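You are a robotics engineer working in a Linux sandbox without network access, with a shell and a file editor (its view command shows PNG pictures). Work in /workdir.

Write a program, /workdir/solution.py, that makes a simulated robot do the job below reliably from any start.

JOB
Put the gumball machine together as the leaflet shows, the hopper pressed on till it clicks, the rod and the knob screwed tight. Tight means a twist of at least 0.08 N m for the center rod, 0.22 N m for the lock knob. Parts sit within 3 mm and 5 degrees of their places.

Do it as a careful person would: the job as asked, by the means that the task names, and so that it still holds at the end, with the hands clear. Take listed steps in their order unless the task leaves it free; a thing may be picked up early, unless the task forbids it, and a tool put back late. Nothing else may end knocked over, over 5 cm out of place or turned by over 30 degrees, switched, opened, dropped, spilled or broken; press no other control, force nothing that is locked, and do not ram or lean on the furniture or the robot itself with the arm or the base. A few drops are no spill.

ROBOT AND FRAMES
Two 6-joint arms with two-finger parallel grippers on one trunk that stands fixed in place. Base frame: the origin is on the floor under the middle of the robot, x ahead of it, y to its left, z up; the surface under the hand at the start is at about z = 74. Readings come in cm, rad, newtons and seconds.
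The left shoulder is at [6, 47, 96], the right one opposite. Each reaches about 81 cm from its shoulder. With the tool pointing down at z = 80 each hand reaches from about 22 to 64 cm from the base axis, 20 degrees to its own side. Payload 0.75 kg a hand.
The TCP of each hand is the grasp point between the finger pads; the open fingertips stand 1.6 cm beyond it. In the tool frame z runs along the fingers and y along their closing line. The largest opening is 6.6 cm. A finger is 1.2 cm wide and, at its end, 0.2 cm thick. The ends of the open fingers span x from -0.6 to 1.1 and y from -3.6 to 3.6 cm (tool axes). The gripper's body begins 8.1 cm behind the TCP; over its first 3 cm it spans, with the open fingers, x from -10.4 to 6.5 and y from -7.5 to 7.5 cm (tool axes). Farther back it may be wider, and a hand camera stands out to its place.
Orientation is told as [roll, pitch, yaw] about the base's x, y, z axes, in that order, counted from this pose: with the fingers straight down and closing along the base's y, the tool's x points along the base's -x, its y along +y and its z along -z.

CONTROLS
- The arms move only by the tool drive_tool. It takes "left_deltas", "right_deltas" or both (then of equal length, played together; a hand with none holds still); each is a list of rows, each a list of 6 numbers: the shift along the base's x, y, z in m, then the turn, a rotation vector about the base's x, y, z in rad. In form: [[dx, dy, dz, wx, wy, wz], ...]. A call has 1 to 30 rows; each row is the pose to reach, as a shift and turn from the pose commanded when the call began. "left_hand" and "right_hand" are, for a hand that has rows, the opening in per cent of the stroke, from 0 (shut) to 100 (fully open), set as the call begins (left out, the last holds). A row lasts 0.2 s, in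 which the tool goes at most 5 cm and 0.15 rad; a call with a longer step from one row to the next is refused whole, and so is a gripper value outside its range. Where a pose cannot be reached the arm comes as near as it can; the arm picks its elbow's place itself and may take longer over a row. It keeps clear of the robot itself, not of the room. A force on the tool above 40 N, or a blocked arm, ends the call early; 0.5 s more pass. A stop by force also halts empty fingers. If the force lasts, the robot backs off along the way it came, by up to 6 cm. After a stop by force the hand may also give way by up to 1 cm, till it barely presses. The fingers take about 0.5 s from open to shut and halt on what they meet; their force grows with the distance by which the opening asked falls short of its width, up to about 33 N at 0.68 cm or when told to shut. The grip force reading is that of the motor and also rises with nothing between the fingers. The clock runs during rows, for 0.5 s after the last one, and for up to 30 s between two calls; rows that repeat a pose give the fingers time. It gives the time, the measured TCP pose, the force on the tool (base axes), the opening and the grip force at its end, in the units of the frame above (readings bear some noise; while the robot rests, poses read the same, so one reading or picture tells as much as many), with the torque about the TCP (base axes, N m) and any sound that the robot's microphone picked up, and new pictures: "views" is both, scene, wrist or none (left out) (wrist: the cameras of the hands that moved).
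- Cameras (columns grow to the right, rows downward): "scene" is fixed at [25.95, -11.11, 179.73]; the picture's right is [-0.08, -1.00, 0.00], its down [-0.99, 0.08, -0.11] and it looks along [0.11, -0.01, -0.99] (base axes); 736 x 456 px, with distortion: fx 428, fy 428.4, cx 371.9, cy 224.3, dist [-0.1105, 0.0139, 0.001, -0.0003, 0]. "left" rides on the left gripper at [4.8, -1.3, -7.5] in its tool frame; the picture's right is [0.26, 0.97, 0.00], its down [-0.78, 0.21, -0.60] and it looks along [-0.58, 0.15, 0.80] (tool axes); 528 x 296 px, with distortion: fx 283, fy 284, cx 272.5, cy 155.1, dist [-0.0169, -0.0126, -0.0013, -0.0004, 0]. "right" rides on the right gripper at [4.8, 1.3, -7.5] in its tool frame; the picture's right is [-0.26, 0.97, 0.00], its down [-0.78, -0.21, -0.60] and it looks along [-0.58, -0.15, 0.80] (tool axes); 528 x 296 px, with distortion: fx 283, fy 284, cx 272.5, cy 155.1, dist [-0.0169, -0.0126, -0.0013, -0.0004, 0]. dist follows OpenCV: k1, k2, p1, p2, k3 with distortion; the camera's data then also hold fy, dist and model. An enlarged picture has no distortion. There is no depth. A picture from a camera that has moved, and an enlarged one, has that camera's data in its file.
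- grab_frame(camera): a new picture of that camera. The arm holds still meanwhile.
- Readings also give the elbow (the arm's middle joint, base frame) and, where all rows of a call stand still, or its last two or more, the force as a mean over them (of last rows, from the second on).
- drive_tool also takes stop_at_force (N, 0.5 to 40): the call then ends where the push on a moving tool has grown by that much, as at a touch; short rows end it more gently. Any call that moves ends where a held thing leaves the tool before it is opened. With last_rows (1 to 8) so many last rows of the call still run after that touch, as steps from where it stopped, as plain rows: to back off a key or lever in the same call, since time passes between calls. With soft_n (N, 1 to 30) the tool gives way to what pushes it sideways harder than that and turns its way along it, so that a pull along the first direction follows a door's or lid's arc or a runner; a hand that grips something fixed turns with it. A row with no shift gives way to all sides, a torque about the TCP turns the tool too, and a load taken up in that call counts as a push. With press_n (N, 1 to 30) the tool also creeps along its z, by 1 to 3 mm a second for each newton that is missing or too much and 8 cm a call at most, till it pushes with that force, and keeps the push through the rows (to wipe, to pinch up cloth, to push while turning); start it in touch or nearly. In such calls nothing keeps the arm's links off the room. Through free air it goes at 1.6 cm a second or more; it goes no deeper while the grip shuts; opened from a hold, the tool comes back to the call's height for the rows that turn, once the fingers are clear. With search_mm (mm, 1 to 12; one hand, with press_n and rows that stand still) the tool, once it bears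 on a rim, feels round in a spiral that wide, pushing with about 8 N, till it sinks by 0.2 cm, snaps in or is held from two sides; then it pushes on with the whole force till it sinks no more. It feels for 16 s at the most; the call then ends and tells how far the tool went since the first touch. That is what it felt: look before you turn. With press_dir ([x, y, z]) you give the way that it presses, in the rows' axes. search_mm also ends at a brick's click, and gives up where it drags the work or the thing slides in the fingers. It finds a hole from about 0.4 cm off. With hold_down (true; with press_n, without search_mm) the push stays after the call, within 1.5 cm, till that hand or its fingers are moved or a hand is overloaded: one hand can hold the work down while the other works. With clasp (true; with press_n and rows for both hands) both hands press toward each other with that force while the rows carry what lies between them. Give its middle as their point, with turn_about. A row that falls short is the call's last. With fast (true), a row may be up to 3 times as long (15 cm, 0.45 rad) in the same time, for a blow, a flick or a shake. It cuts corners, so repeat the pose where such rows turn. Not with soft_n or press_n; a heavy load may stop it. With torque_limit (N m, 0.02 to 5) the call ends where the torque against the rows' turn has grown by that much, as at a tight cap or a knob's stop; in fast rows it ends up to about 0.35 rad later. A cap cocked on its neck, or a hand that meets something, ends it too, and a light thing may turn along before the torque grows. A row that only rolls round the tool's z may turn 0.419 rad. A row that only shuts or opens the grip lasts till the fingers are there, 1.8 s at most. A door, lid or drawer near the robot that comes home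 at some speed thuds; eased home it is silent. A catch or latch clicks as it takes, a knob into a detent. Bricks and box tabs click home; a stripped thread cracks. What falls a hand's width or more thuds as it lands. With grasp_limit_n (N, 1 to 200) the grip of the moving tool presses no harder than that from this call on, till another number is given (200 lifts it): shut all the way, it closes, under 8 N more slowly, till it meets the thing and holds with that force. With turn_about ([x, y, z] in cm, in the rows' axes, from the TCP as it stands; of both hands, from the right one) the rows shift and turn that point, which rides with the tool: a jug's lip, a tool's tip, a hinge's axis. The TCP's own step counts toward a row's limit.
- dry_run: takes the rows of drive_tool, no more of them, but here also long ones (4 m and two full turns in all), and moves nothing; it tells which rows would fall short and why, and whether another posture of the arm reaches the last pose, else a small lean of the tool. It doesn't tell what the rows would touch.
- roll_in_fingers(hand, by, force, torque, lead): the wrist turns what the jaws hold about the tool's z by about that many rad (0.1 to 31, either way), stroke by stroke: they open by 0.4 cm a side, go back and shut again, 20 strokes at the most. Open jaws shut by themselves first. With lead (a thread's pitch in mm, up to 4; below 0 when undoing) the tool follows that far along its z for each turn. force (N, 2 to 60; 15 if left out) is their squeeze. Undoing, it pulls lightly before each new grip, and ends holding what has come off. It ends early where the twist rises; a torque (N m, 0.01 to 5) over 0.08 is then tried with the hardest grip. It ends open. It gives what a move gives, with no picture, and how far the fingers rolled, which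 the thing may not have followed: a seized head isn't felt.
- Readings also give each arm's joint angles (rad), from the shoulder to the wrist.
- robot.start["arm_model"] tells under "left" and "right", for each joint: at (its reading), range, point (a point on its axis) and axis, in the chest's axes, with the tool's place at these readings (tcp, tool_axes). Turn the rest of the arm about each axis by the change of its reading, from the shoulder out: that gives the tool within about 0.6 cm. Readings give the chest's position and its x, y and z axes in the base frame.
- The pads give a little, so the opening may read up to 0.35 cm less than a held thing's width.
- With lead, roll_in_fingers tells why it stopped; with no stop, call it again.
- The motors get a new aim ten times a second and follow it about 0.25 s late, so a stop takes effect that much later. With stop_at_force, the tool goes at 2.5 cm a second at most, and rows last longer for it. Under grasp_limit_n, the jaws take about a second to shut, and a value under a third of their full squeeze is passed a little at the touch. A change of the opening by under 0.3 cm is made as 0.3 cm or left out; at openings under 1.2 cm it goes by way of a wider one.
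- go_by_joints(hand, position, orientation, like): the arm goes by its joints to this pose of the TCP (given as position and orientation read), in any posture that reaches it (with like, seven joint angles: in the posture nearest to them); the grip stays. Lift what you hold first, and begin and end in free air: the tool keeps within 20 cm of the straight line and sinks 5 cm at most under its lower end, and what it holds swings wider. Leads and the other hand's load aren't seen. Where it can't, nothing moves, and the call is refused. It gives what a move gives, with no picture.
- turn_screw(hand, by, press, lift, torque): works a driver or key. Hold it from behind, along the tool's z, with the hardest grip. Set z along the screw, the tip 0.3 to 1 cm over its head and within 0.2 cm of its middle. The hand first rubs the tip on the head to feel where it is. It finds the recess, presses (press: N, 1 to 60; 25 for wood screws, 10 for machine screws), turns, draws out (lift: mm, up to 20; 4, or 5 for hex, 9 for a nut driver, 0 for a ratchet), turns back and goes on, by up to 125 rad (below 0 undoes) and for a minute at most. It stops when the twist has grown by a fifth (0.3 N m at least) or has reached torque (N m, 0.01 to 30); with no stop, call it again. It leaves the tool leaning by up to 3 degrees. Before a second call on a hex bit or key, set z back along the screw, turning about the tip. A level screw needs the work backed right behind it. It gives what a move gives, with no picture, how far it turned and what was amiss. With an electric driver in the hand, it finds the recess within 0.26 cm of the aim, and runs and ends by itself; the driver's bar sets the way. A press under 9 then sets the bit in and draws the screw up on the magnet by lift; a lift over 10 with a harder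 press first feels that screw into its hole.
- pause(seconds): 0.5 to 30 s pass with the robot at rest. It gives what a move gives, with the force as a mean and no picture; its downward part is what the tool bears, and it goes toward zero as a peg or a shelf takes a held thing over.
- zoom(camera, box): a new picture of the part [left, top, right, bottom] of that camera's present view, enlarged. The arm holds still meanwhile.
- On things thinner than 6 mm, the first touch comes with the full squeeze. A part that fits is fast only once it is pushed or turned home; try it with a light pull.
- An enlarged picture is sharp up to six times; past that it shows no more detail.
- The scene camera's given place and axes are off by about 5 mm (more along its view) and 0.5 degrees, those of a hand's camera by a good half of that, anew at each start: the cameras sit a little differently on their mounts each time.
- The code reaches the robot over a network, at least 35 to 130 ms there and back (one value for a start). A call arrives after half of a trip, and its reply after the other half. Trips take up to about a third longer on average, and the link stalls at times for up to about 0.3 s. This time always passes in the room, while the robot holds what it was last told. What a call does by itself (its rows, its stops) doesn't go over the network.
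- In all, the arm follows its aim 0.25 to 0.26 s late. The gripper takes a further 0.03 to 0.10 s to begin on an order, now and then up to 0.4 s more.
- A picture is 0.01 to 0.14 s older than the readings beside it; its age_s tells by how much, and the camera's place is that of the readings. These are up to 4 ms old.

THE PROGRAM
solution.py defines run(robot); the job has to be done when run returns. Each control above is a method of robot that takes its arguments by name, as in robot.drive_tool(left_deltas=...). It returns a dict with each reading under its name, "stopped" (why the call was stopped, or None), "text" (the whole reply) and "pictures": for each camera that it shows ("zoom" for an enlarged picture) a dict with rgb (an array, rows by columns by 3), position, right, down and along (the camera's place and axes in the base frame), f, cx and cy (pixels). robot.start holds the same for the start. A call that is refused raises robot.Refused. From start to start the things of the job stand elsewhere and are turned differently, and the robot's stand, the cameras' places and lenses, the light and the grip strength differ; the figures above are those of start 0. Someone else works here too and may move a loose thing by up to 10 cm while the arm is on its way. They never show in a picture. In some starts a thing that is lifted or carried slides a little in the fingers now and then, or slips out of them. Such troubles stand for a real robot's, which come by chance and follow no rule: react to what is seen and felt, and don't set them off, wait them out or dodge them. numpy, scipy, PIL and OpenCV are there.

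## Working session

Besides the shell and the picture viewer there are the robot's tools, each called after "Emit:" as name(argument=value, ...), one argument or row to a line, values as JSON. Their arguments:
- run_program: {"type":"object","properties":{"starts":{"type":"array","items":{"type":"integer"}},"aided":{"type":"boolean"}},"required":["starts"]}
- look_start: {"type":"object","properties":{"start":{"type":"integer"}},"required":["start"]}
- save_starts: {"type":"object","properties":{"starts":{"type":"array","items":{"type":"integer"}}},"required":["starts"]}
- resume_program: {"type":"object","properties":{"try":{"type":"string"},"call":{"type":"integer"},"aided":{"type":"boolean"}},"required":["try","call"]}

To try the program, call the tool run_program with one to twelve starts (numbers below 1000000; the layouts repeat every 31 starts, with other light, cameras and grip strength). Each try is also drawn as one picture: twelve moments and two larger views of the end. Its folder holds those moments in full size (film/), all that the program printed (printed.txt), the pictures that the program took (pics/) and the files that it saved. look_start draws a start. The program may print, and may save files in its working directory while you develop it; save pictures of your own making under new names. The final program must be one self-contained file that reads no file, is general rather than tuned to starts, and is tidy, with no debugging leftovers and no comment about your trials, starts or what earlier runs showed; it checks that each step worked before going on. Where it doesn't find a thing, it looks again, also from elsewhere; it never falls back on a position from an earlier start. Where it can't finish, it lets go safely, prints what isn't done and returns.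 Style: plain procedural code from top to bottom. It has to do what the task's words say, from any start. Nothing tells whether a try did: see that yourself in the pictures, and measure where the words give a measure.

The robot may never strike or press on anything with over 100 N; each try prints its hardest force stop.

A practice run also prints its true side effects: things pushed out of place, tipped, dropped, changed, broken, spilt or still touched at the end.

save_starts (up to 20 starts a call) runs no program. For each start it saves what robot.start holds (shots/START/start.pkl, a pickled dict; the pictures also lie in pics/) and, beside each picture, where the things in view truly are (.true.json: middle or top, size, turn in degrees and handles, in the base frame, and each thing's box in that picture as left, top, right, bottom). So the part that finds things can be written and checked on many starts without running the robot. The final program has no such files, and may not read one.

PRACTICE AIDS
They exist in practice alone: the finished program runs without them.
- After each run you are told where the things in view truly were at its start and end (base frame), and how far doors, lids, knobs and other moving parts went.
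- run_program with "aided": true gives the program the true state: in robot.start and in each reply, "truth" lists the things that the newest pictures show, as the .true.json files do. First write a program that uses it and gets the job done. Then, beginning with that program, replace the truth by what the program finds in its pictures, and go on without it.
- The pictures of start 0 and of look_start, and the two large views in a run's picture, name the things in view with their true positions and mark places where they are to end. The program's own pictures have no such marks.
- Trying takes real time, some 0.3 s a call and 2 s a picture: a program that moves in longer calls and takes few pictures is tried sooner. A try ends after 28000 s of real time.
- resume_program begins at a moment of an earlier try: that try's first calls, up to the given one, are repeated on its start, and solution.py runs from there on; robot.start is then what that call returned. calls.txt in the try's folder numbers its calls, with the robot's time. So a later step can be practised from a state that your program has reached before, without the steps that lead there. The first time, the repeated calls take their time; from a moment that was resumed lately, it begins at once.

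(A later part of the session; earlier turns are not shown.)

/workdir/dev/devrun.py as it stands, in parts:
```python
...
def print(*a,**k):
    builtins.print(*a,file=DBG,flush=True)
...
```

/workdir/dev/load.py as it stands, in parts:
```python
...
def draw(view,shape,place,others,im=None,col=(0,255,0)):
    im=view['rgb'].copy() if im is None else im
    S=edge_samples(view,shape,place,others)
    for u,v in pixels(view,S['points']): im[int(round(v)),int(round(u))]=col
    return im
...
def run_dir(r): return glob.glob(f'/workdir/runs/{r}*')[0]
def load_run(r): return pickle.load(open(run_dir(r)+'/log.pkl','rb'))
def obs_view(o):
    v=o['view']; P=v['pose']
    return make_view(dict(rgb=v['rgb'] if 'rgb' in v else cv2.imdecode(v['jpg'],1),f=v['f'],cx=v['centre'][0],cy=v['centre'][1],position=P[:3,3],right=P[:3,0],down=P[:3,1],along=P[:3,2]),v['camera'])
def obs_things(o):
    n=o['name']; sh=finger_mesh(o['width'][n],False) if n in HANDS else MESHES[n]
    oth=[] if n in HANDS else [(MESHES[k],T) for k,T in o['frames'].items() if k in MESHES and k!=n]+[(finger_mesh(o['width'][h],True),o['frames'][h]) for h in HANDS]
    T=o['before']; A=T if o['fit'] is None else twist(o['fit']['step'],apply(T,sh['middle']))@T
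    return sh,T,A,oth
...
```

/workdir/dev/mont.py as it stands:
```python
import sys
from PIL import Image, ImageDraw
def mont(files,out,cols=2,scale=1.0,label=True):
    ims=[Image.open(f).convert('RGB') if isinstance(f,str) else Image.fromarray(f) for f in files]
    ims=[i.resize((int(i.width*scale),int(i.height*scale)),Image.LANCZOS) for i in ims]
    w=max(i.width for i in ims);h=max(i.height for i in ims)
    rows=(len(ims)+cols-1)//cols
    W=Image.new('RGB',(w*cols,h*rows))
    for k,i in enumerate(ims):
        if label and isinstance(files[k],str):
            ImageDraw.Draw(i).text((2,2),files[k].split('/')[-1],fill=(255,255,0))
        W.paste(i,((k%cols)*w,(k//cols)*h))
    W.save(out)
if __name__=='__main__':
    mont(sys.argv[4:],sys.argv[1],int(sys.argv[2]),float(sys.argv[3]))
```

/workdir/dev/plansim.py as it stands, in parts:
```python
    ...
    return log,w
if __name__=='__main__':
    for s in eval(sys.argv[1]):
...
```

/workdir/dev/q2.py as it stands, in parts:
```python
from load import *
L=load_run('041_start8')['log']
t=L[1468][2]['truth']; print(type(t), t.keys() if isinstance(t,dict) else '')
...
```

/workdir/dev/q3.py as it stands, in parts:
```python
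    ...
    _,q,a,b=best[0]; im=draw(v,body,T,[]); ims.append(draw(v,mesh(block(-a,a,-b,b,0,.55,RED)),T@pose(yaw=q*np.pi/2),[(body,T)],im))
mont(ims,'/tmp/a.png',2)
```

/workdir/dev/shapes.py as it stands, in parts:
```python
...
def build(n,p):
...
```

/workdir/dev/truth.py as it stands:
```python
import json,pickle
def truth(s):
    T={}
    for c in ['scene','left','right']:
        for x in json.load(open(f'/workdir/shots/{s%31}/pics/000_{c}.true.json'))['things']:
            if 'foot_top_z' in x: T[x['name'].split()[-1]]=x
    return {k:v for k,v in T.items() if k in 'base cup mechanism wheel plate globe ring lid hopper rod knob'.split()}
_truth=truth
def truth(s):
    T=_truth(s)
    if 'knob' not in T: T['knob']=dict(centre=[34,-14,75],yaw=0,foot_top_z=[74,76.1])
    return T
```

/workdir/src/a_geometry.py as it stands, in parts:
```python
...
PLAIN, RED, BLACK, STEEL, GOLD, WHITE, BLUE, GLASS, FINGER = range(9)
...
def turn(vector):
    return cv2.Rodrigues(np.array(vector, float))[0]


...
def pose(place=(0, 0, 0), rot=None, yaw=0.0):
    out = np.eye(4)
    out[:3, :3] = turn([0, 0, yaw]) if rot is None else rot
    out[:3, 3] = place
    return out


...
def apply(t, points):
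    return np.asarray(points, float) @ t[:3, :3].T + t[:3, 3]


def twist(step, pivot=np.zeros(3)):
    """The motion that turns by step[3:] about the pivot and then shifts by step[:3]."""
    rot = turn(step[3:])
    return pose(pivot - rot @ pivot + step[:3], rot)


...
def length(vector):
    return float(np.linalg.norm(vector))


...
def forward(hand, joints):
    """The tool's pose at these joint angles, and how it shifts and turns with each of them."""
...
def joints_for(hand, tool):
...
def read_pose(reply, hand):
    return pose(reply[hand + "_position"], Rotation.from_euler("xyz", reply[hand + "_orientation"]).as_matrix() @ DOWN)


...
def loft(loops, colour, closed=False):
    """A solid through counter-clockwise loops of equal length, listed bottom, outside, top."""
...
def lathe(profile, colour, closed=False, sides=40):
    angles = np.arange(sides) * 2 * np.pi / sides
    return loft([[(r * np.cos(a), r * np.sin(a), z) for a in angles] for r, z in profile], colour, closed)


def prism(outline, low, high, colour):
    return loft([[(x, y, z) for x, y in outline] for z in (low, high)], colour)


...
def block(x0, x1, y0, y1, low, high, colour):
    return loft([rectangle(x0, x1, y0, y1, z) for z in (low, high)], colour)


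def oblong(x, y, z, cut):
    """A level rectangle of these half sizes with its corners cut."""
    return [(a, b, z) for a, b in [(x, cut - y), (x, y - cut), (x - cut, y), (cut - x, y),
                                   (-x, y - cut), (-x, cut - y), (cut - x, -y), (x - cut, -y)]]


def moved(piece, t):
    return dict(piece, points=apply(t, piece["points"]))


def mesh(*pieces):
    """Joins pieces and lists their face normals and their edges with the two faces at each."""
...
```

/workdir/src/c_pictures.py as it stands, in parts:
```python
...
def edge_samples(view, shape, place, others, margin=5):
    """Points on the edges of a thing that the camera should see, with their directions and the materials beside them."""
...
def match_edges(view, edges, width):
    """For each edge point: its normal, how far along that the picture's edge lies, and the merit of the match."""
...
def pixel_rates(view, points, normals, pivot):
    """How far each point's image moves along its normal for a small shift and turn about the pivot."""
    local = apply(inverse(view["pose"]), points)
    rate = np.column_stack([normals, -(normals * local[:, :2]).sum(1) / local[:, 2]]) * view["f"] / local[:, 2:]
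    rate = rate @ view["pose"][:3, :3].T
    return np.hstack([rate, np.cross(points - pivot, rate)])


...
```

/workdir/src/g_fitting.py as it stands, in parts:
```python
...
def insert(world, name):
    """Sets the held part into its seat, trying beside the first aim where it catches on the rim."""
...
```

```bash
cd /workdir; cat > dev/refit.py <<'E'
from load import *
B={'lid':(dict(ro=4.85,h0=.25,r1=4.38,h1=.96,br=1.585,h2=1.79,top=3.1,hole=.39),'ro top',
     lambda p:mesh(lathe([(p.hole,0),(p.ro,0),(p.ro,p.h0),(p.r1,p.h1),(p.br,p.h2),(p.br,p.top),(p.hole,p.top)],RED,True,48))),
   'knob':(dict(r=1.38,h=1.4,r1=1.22,h1=1.75,r2=.61,top=2.1),'r top',
     lambda p:mesh(lathe([(p.r,0),(p.r,p.h),(p.r1,p.h1),(p.r2,p.top)],GOLD,sides=24))),
   'ring':(dict(ro=4.4,ri=3.32,rs=4.0,h=1.2,t=.78),'ro',
     lambda p:mesh(lathe([(p.rs,0),(p.ro,0),(p.ro,p.h),(p.ri,p.h),(p.ri,p.t),(p.rs,p.t)],BLACK,True,48))),
   'wheel':(dict(ro=3.4,ri=3.04,h=.89,hi=.55,hr=1.07,top=2.5,st=.2),'ro',
     lambda p:mesh(lathe([(p.ri,0),(p.ro,0),(p.ro,p.h),(p.ri,p.h)],WHITE,True),lathe([(p.hi,0),(p.hr,0),(p.hr,p.top),(p.hi,p.top)],WHITE,True,24),*[moved(block(1.0,3.06,-p.st,p.st,0,p.h,WHITE),pose(yaw=k*np.pi/3)) for k in range(6)])),
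   'rod':(dict(hr=.8,hh=7.,sr=.3,top=11.),'top',lambda p:mesh(lathe([(p.hr,0),(p.hr,p.hh)],STEEL,sides=6),lathe([(p.sr,p.hh),(p.sr,p.top)],STEEL,sides=16))),
   'hopper':(dict(w=5.2,z0=.55,z1=1.08,ri=3.62,ro=3.9,zc=2.6,rc=3.75,zt=2.93,pr=.48,pz=3.67,sr=.3,top=5.),'w z0',
     lambda p:mesh(block(-p.w,p.w,-p.w,p.w,p.z0,p.z1,RED),lathe([(p.ri,p.z1),(p.ro,p.z1),(p.ro,p.zc),(p.rc,p.zt),(p.ri,p.zt)],RED,True),lathe([(p.pr,p.z1),(p.pr,p.pz)],RED,sides=16),lathe([(p.sr,p.pz),(p.sr,p.top)],STEEL,sides=16))),
   'cup':(dict(x=2.5,y=2.4,h=3.8,t=.21,c=.15,fl=.2),'x',lambda p:mesh(loft([oblong(p.x,p.y,0,p.c),oblong(p.x,p.y,p.h,p.c),oblong(p.x-p.t,p.y-p.t,p.h,.05),oblong(p.x-p.t,p.y-p.t,p.fl,.05)],BLACK))),
   'plate':(dict(ro=3.4,hi=1.22,hr=1.7,top=1.6,bh=.34,ba=.99),'ro',lambda p:mesh(lathe([(p.hi,0),(p.hr,0),(p.hr,p.top),(p.hi,p.top)],BLUE,True,32),*[moved(prism([(p.ro*np.cos(a),p.ro*np.sin(a)) for a in np.linspace(0,p.ba,6)]+[(1.5*np.cos(a),1.5*np.sin(a)) for a in np.linspace(p.ba,0,6)],0,p.bh,BLUE),pose(yaw=k*2*np.pi/3)) for k in range(3)])),
}
def gather(n,runs,most=7):
    V=[]
    for r in runs:
        O=load_run(r)['obs']
        for cam in ('left','right'):
            c={o['call']:o for o in O if o['name']==n and o['view']['camera']==cam and o['fit'] and o['fit']['count']>80 and o['fit']['merit']>.3}
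            c=list(c.values()); 
            for o in [c[k] for k in sorted(set(np.linspace(0,len(c)-1,most).astype(int)))] if c else []:
                sh,T,A,oth=obs_things(o); v=obs_view(o)
                oth=[t for t in oth if length(t[1][:3,3]-A[:3,3])<16]
                V.append(dict(v=v,T=A,o=oth,cam=cam))
    return V
def refit(n,V,P,fix,build,sigs=(4,4,3,3,2,2,1.5,1.5,1.5)):
    names=[k for k in P if k not in fix.split()]; bd=lambda P:build(type('o',(),P))
    for sig in sigs:
        M=bd(P); dV=np.array([(bd(dict(P,**{k:P[k]+1e-3}))['points']-M['points'])/1e-3 for k in names])
        H=np.eye(len(names))/.1**2; g=np.zeros(len(names)); keep=[]
        for w_ in V:
            v,T=w_['v'],w_['T']; S=edge_samples(v,M,T,w_['o'])
            if len(S['points'])<20: keep.append(None); continue
            nr,off,w=match_edges(v,S,sig); piv=apply(T,M['middle']); J=pixel_rates(v,S['points'],nr,piv)
            e=M['edges'][S['edges']]; t=S['share'][None,:,None]
            K=((dV[:,e[:,0]]*(1-t)+dV[:,e[:,1]]*t)@T[:3,:3].T*J[None,:,:3]).sum(2).T; w_['sc']=w.mean(); w=w/sig**2
            A=np.linalg.inv(J.T@(J*w[:,None])+np.diag(1/np.square([.3,.3,.3,.01,.01,.02]))); Bm=J.T@(K*w[:,None]); c=J.T@(w*off)
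            H+=K.T@(K*w[:,None])-Bm.T@A@Bm; g+=K.T@(w*off)-Bm.T@A@c; keep.append((A,Bm,c,piv))
        d=np.linalg.solve(H,g)
        for k,x in zip(names,d): P[k]=round(float(P[k]+x),3)
        for w_,q in zip(V,keep):
            if q: w_['T']=twist(q[0]@(q[2]-q[1]@d),q[3])@w_['T']
        print(sig,P if sig in(sigs[-1],) else '',[round(float(np.mean([x['sc'] for x in V if x['cam']==c and 'sc' in x])),3) for c in('left','right')],flush=True) if sig==sigs[-1] else 0
if __name__=='__main__':
    for n in sys.argv[1:]:
        V=gather(n,['045_start20','045_start5','045_start4','045_start1'],4); P,fix,b=B[n]; print(n,len(V))
        M=b(type('o',(),P)); print('before',[round(float(np.mean([match_edges(x['v'],edge_samples(x['v'],M,x['T'],x['o']),1.5)[2].mean() for x in V if x['cam']==c])),3) for c in('left','right')])
        refit(n,V,dict(P),fix,b)
E
dev/py dev/refit.py lid knob ring wheel rod hopper cup plate 2>&1 | awk '!(/^1.5/ && c++%3!=2)'; python3 -c "
import json
for x in json.load(open('shots/0/pics/000_scene.true.json' if __import__('os').path.exists('shots/0/pics/000_scene.true.json') else __import__('glob').glob('shots/0/**/*scene*.true.json',recursive=True)[0]))['things' if 1 else 0] if 0 else []: pass"; dev/py - <<'E'
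import sys; sys.path.insert(0,'dev')
from truth import truth
for n,x in truth(0).items(): print(n,x.get('size'),end='; ')
E
```

```text
lid 32
before [0.395, 0.594]
1.5 {'ro': 4.85, 'h0': 0.639, 'r1': 4.376, 'h1': 1.161, 'br': 1.6, 'h2': 1.845, 'top': 3.1, 'hole': 0.405} [0.61, 0.691]
knob 25
before [0.44, 0.434]
1.5 {'r': 1.38, 'h': 1.551, 'r1': 1.179, 'h1': 1.826, 'r2': 0.669, 'top': 2.1} [0.459, 0.421]
ring 32
before [0.535, 0.565]
1.5 {'ro': 4.4, 'ri': 3.358, 'rs': 4.41, 'h': 1.264, 't': 0.794} [0.626, 0.582]
wheel 32
before [0.533, 0.503]
1.5 {'ro': 3.4, 'ri': 3.037, 'h': 0.863, 'hi': 0.555, 'hr': 1.039, 'top': 2.477, 'st': 0.199} [0.553, 0.515]
rod 32
before [0.655, 0.619]
1.5 {'hr': 0.801, 'hh': 6.996, 'sr': 0.283, 'top': 11.0} [0.676, 0.634]
hopper 32
before [0.507, 0.541]
1.5 {'w': 5.2, 'z0': 0.55, 'z1': 1.073, 'ri': 3.636, 'ro': 3.902, 'zc': 2.681, 'rc': 3.638, 'zt': 2.945, 'pr': 0.478, 'pz': 3.354, 'sr': 0.309, 'top': 4.902} [0.531, 0.614]
cup 30
before [0.456, 0.473]
1.5 {'x': 2.5, 'y': 2.387, 'h': 3.748, 't': 0.223, 'c': 0.184, 'fl': 0.229} [0.475, 0.496]
plate 32
before [0.532, 0.479]
1.5 {'ro': 3.4, 'hi': 1.221, 'hr': 1.711, 'top': 1.579, 'bh': 0.353, 'ba': 0.972} [0.565, 0.499]
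base [12.8, 12.8, 9.0]; cup [5.0, 4.8, 3.8]; mechanism [5.6, 3.7, 4.5]; wheel [6.8, 6.8, 2.5]; plate [6.8, 6.3, 1.6]; globe [11.9, 11.9, 9.6]; ring [8.8, 8.8, 1.2]; lid [9.7, 9.7, 3.1]; hopper [10.4, 10.4, 5.0]; rod [1.6, 1.6, 11.0]; knob [2.8, 2.8, 2.1]; 
```

```bash
cd /workdir; cat > dev/refit2.py <<'E'
from refit import *
def g(p):
    ball=[(p.R*np.cos(a),p.zc+p.Rz*np.sin(a)) for a in np.linspace(-p.a0,p.a1,12)]
    return mesh(lathe([(p.bi,p.bh),(p.bi,0),(p.bo,0),(p.bo,p.bh)]+ball+[(p.to,p.th),(p.to,p.top),(p.ti,p.top),(p.ti,p.th)],GLASS,sides=48))
P=dict(R=5.95,zc=4.8,Rz=4.95,a0=.66,a1=.74,bi=4.0,bo=4.3,bh=1.25,to=3.85,ti=3.6,th=8.55,top=9.6)
V=gather('globe',['045_start1','045_start5','045_start4','041_start8'][:3],9); print(len(V))
M=g(type('o',(),P)); print('before',[round(float(np.mean([match_edges(x['v'],edge_samples(x['v'],M,x['T'],x['o']),1.5)[2].mean() for x in V if x['cam']==c])),3) for c in('left','right')])
refit('globe',V,P,'R top a0 a1',g)
M=g(type('o',(),P)); L=[x for x in V if x['cam']=='left']
mont([draw(x['v'],M,x['T'],x['o']) for x in L[:18:3]],'/tmp/a.png',3)
E
cd dev; ./py refit2.py | tail -2
```

```text
1.5 {'R': 5.95, 'zc': 4.806, 'Rz': 5.273, 'a0': 0.66, 'a1': 0.74, 'bi': 4.033, 'bo': 4.328, 'bh': 1.109, 'to': 3.935, 'ti': 3.597, 'th': 8.718, 'top': 9.6} [0.476, 0.458]
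1.5 {'R': 5.95, 'zc': 4.799, 'Rz': 5.288, 'a0': 0.66, 'a1': 0.74, 'bi': 4.035, 'bo': 4.334, 'bh': 1.098, 'to': 3.936, 'ti': 3.596, 'th': 8.723, 'top': 9.6} [0.477, 0.461]
```

View /tmp/a.png

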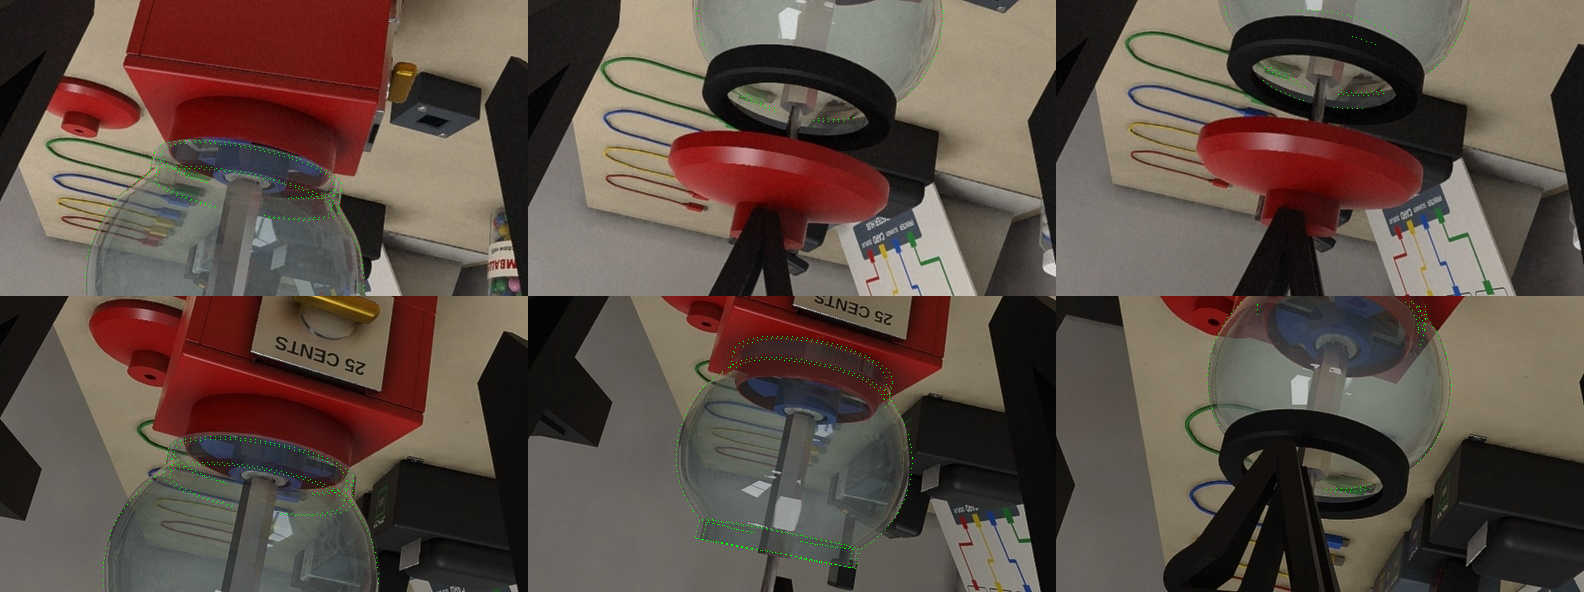

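```bash
cd /workdir; cat > dev/stiff.py <<'E'
from load import *
X=[];Y=[]
for s in (0,1,4,5,8,20):
  L=load_run('045_start%d'%s)['log']
  for tag in ('hopper_in','knob_in'):
    try: w,t,n=pickle.load(open(run_dir('045_start%d'%s)+'/cp_%s.pkl'%tag,'rb'))
    except: continue
    A=forward('right',w['aim']['right'])[0]; x=[];y=[];on=False
    for nm,kw,r in L[n:n+34]:
        if nm=='go_by_joints': break
        if 'right_deltas' in kw:
            d=np.array(kw['right_deltas'][-1]); A=pose(A[:3,3]+d[:3]*100,turn(d[3:])@A[:3,:3])
            if abs(d[2]+.005)<1e-4 and len(kw['right_deltas'])==3 and not r['stopped']:
                q=joints_for('right',read_pose(r,'right')); J=forward('right',q)[1]
                tau=J.T@np.r_[np.array(r['right_ft_force'])/100,r['right_moment']]
                x.append(joints_for('right',A)-q); y.append(-tau); last=(r['right_ft_force'],r['right_position'])
                if len(x)==1: first=r['right_position']
    if len(x)>4:
        x=np.array(x);y=np.array(y); X.append(x-x.mean(0));Y.append(y-y.mean(0)); print(s,tag,len(x),last[0],(np.array(last[1])-first).round(2),(x[-1]-x[0]).round(3),(y[-1]-y[0]).round(2))
X=np.vstack(X);Y=np.vstack(Y); print((X*Y).sum(0)/(X*X).sum(0))
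E
dev/py dev/stiff.py
```

```text
0 hopper_in 7 [-4.4, -5.8, 24.0] [ 0.02  0.1  -0.61] [-0.    0.05  0.   -0.   -0.01 -0.  ] [ 0.42  7.53  2.53 -0.01 -1.22 -0.08]
0 knob_in 10 [7.8, 3.8, 23.5] [-0.06 -0.21 -1.02] [ 0.    0.06  0.01  0.    0.01 -0.  ] [ 1.12  7.14  5.63  0.48  1.24 -0.03]
1 hopper_in 7 [-4.8, -5.9, 24.7] [-0.01  0.12 -0.76] [-0.    0.04  0.   -0.   -0.01 -0.  ] [ 0.77  7.38  2.4   0.09 -1.22 -0.02]
4 hopper_in 6 [-4.0, -5.3, 24.2] [ 0.12  0.06 -0.66] [ 0.    0.04  0.01  0.   -0.   -0.  ] [-0.31  6.83  2.64 -0.25 -0.84  0.04]
4 knob_in 10 [1.9, -0.5, 34.1] [-0.16 -0.12 -0.71] [-0.    0.1  -0.    0.01 -0.01 -0.02] [ 0.98 14.08  9.62 -0.16  0.41  0.02]
5 hopper_in 8 [-4.6, -4.4, 24.9] [-0.04  0.16 -0.91] [-0.    0.05  0.   -0.01 -0.    0.  ] [-0.01  8.13  3.08 -0.06 -0.97 -0.  ]
8 hopper_in 7 [-4.4, -3.5, 25.2] [ 0.11  0.09 -0.7 ] [ 0.    0.04  0.01 -0.   -0.01  0.  ] [-0.34  7.39  2.11 -0.22 -1.58  0.07]
8 knob_in 10 [3.7, 2.0, 32.1] [-0.13 -0.19 -1.12] [ 0.    0.06  0.01 -0.    0.01 -0.  ] [-0.09 12.01  8.12 -0.36  0.49 -0.04]
20 hopper_in 5 [-4.6, -4.8, 20.6] [ 0.04  0.07 -0.45] [-0.    0.03  0.    0.   -0.    0.  ] [-0.46  7.48  3.17 -0.13 -0.77  0.06]
[ 16.32 149.68 236.85  10.18  77.12   0.47]
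```

```bash
cd /workdir; ls src dev; wc -l src/*; cat dev/mk.sh; cat dev/devrun.py
```

```text
dev:
P.json
an3.py
an3b.py
an3c.py
an4.py
an4b.py
an5.py
cal.py
cl.py
colstat.py
cp_a.pkl
cp_c.pkl
cp_e.pkl
cp_f.pkl
cp_g.pkl
cp_jlid.pkl
cp_jring.pkl
devrun.py
ds.py
e1.py
e2.py
e3.py
e4.py
e5.py
e6.py
fd.py
fingfit.py
fingfit2.py
fingfit3.py
kin.py
lg.sh
lib0.py
load.py
mk.sh
mont.py
ms.py
pics.py
plansim.py
planview.py
plot.py
ps.sh
py
q1.py
q2.py
q3.py
q4.py
refit.py
refit2.py
sh.py
shapefit.py
shapes.py
stiff.py
sub.py
t1.py
t2.py
truth.py
vis.py
x1.py
x10.py
x11.py
x12.py
x13.py
x14.py
x15.py
x16.py
x17.py
x2.py
x3.py
x4.py
x5.py
x6.py
x7.py
x8.py
x9.py
xfull.py
xlib.py
xlib2.py
xlib3.py
xlib4.py

src:
a_geometry.py
b_parts.py
c_pictures.py
d_filter.py
d_finding.py
e_moving.py
f_handling.py
f_planning.py
g_fitting.py
h_screwing.py
i_main.py
  169 src/a_geometry.py
   89 src/b_parts.py
  224 src/c_pictures.py
  185 src/d_filter.py
  163 src/d_finding.py
  228 src/e_moving.py
  153 src/f_handling.py
  251 src/f_planning.py
  212 src/g_fitting.py
   77 src/h_screwing.py
   68 src/i_main.py
 1819 total
#!/bin/bash
cd /workdir; cat src/*.py dev/devrun.py "$@" > solution.py; python3 -m py_compile solution.py && rm -rf __pycache__

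# ---- dev harness
import pickle,traceback,time
LOG=[]; OBS=[]; TRUTH={}
import builtins
DBG=open('dbg.txt','w')
def print(*a,**k):
    builtins.print(*a,file=DBG,flush=True)
def say(*a):
    print(*a); builtins.print(*a)
np.set_printoptions(precision=2,suppress=True,linewidth=200)
class Proxy:
    def __init__(s,r): s.r=r; s.start=r.start; s.Refused=r.Refused; s.note(r.start)
    def note(s,rep):
        t=rep.get('truth')
        if t:
            for x in (t if isinstance(t,list) else t['things']):
                n=x['name'].split()[-1]
                if n in MESHES and 'foot_top_z' in x: TRUTH[n]=x
    def __getattr__(s,n):
        def f(**kw):
            rep=getattr(s.r,n)(**kw); s.note(rep); LOG.append((n,kw,{k:v for k,v in rep.items() if k not in('pictures',)}))
            extra=[l for l in rep['text'].split('\n') if not l.startswith(('stops so far','left','right','chest','clock','truth','picture','zoom','1','2','3','4','5','6')) and l.strip()]
            if n not in('zoom','grab_frame') and (extra or rep['stopped']): print('   #%d %s: %s'%(len(LOG),n,' | '.join(extra)[:420]))
            return rep
        return f
_measure=measure
def measure(world,view,name):
    before=placed(world,name); f=_measure(world,view,name)
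    OBS.append(dict(call=len(LOG),name=name,view=dict({k:v for k,v in view.items() if k not in('image','looks','rgb')},jpg=view.setdefault('_j',None) if view.get('_j') is not None else view.update(_j=cv2.imencode('.jpg',view['rgb'],[1,95])[1]) or view['_j']),before=before,fit=f,
        frames={n:placed(world,n) for n in world['local']},parent=dict(world['parent']),width={h:opening(world,h) for h in HANDS},doubt=None if f is None else f['rates']@world['doubt']@f['rates'].T))
    if VERBOSE: print('   obs%d #%d %s %s'%(len(OBS)-1,len(LOG),view['camera'],name),'none' if f is None else 'n%d m%.2f s%.0f %s'%(f['count'],f['merit'],f['surprise'],(f['step']*[10,10,10,57,57,57]).round(1)))
    return f
VERBOSE=True
def from_truth(world):
    for n,x in TRUTH.items():
        set_frame(world,n,'table',pose([x['centre'][0],x['centre'][1],x['foot_top_z'][0]-74],yaw=np.radians(x['yaw']-90*(n=='rod'))),[.3,.3,0,0,0,.03])
    x=TRUTH['rod']; set_frame(world,'stand','table',pose([x['centre'][0],x['centre'][1],0]),[.3,.3,0,0,0,.03])
    world['back']=x['centre'][0]+11
def tell(world,*names):
    for n in names:
        x=TRUTH[n]; T=placed(world,n); c=apply(T,[0,0,BODIES[n][3]/2])
        print('   TRUE',n,x['centre'],x['yaw'],'tilt',x['tilt'],x['foot_top_z'],'| est',c.round(2),round(np.degrees(yaw_of(T)),1),'tilt',round(np.degrees(tilt_of(T)),1))
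real_run=run
def run(robot):
    t0=time.process_time()
    try: main(Proxy(robot))
    except Exception: say(traceback.format_exc()[-700:])
    finally: pickle.dump(dict(log=LOG,obs=OBS),open('log.pkl','wb')); print('cpu',round(time.process_time()-t0),'calls',len(LOG))
def checkpoint(world,tag):
    w={k:v for k,v in world.items() if k not in('robot',)}
    w['reply']={k:v for k,v in w['reply'].items() if k!='pictures'}; w['lens']={c:{k:v for k,v in l.items() if k!='rgb'} for c,l in w['lens'].items()}
    pickle.dump((w,TRUTH,CALL0[0]+len(LOG)),open('cp_%s.pkl'%tag,'wb')); print('CHECKPOINT',tag,CALL0[0]+len(LOG))
CALL0=[0]
def restore(robot,path):
    w,t,n=pickle.load(open(path,'rb')); w['robot']=robot; w.setdefault('heard',''); TRUTH.update(t); CALL0[0]=n
    return w
def rel(world,name,seat):
    return (difference(inverse(placed(world,'base'))@placed(world,name),seat)*[10,10,10,57,57,57]).round(1)
def true_rel(name):
    if name not in TRUTH or 'base' not in TRUTH: return ''
    b,x=TRUTH['base'],TRUTH[name]; d=turn([0,0,-np.radians(b['yaw'])])@(np.array(x['centre'])-b['centre'])
    return 'true rel %s foot %.1f yaw %.0f tilt %d base %s %s'%(d[:2].round(2),x['foot_top_z'][0]-74,wrap(x['yaw']-b['yaw'],360),x['tilt'],b['centre'][:2],b['yaw'])
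```

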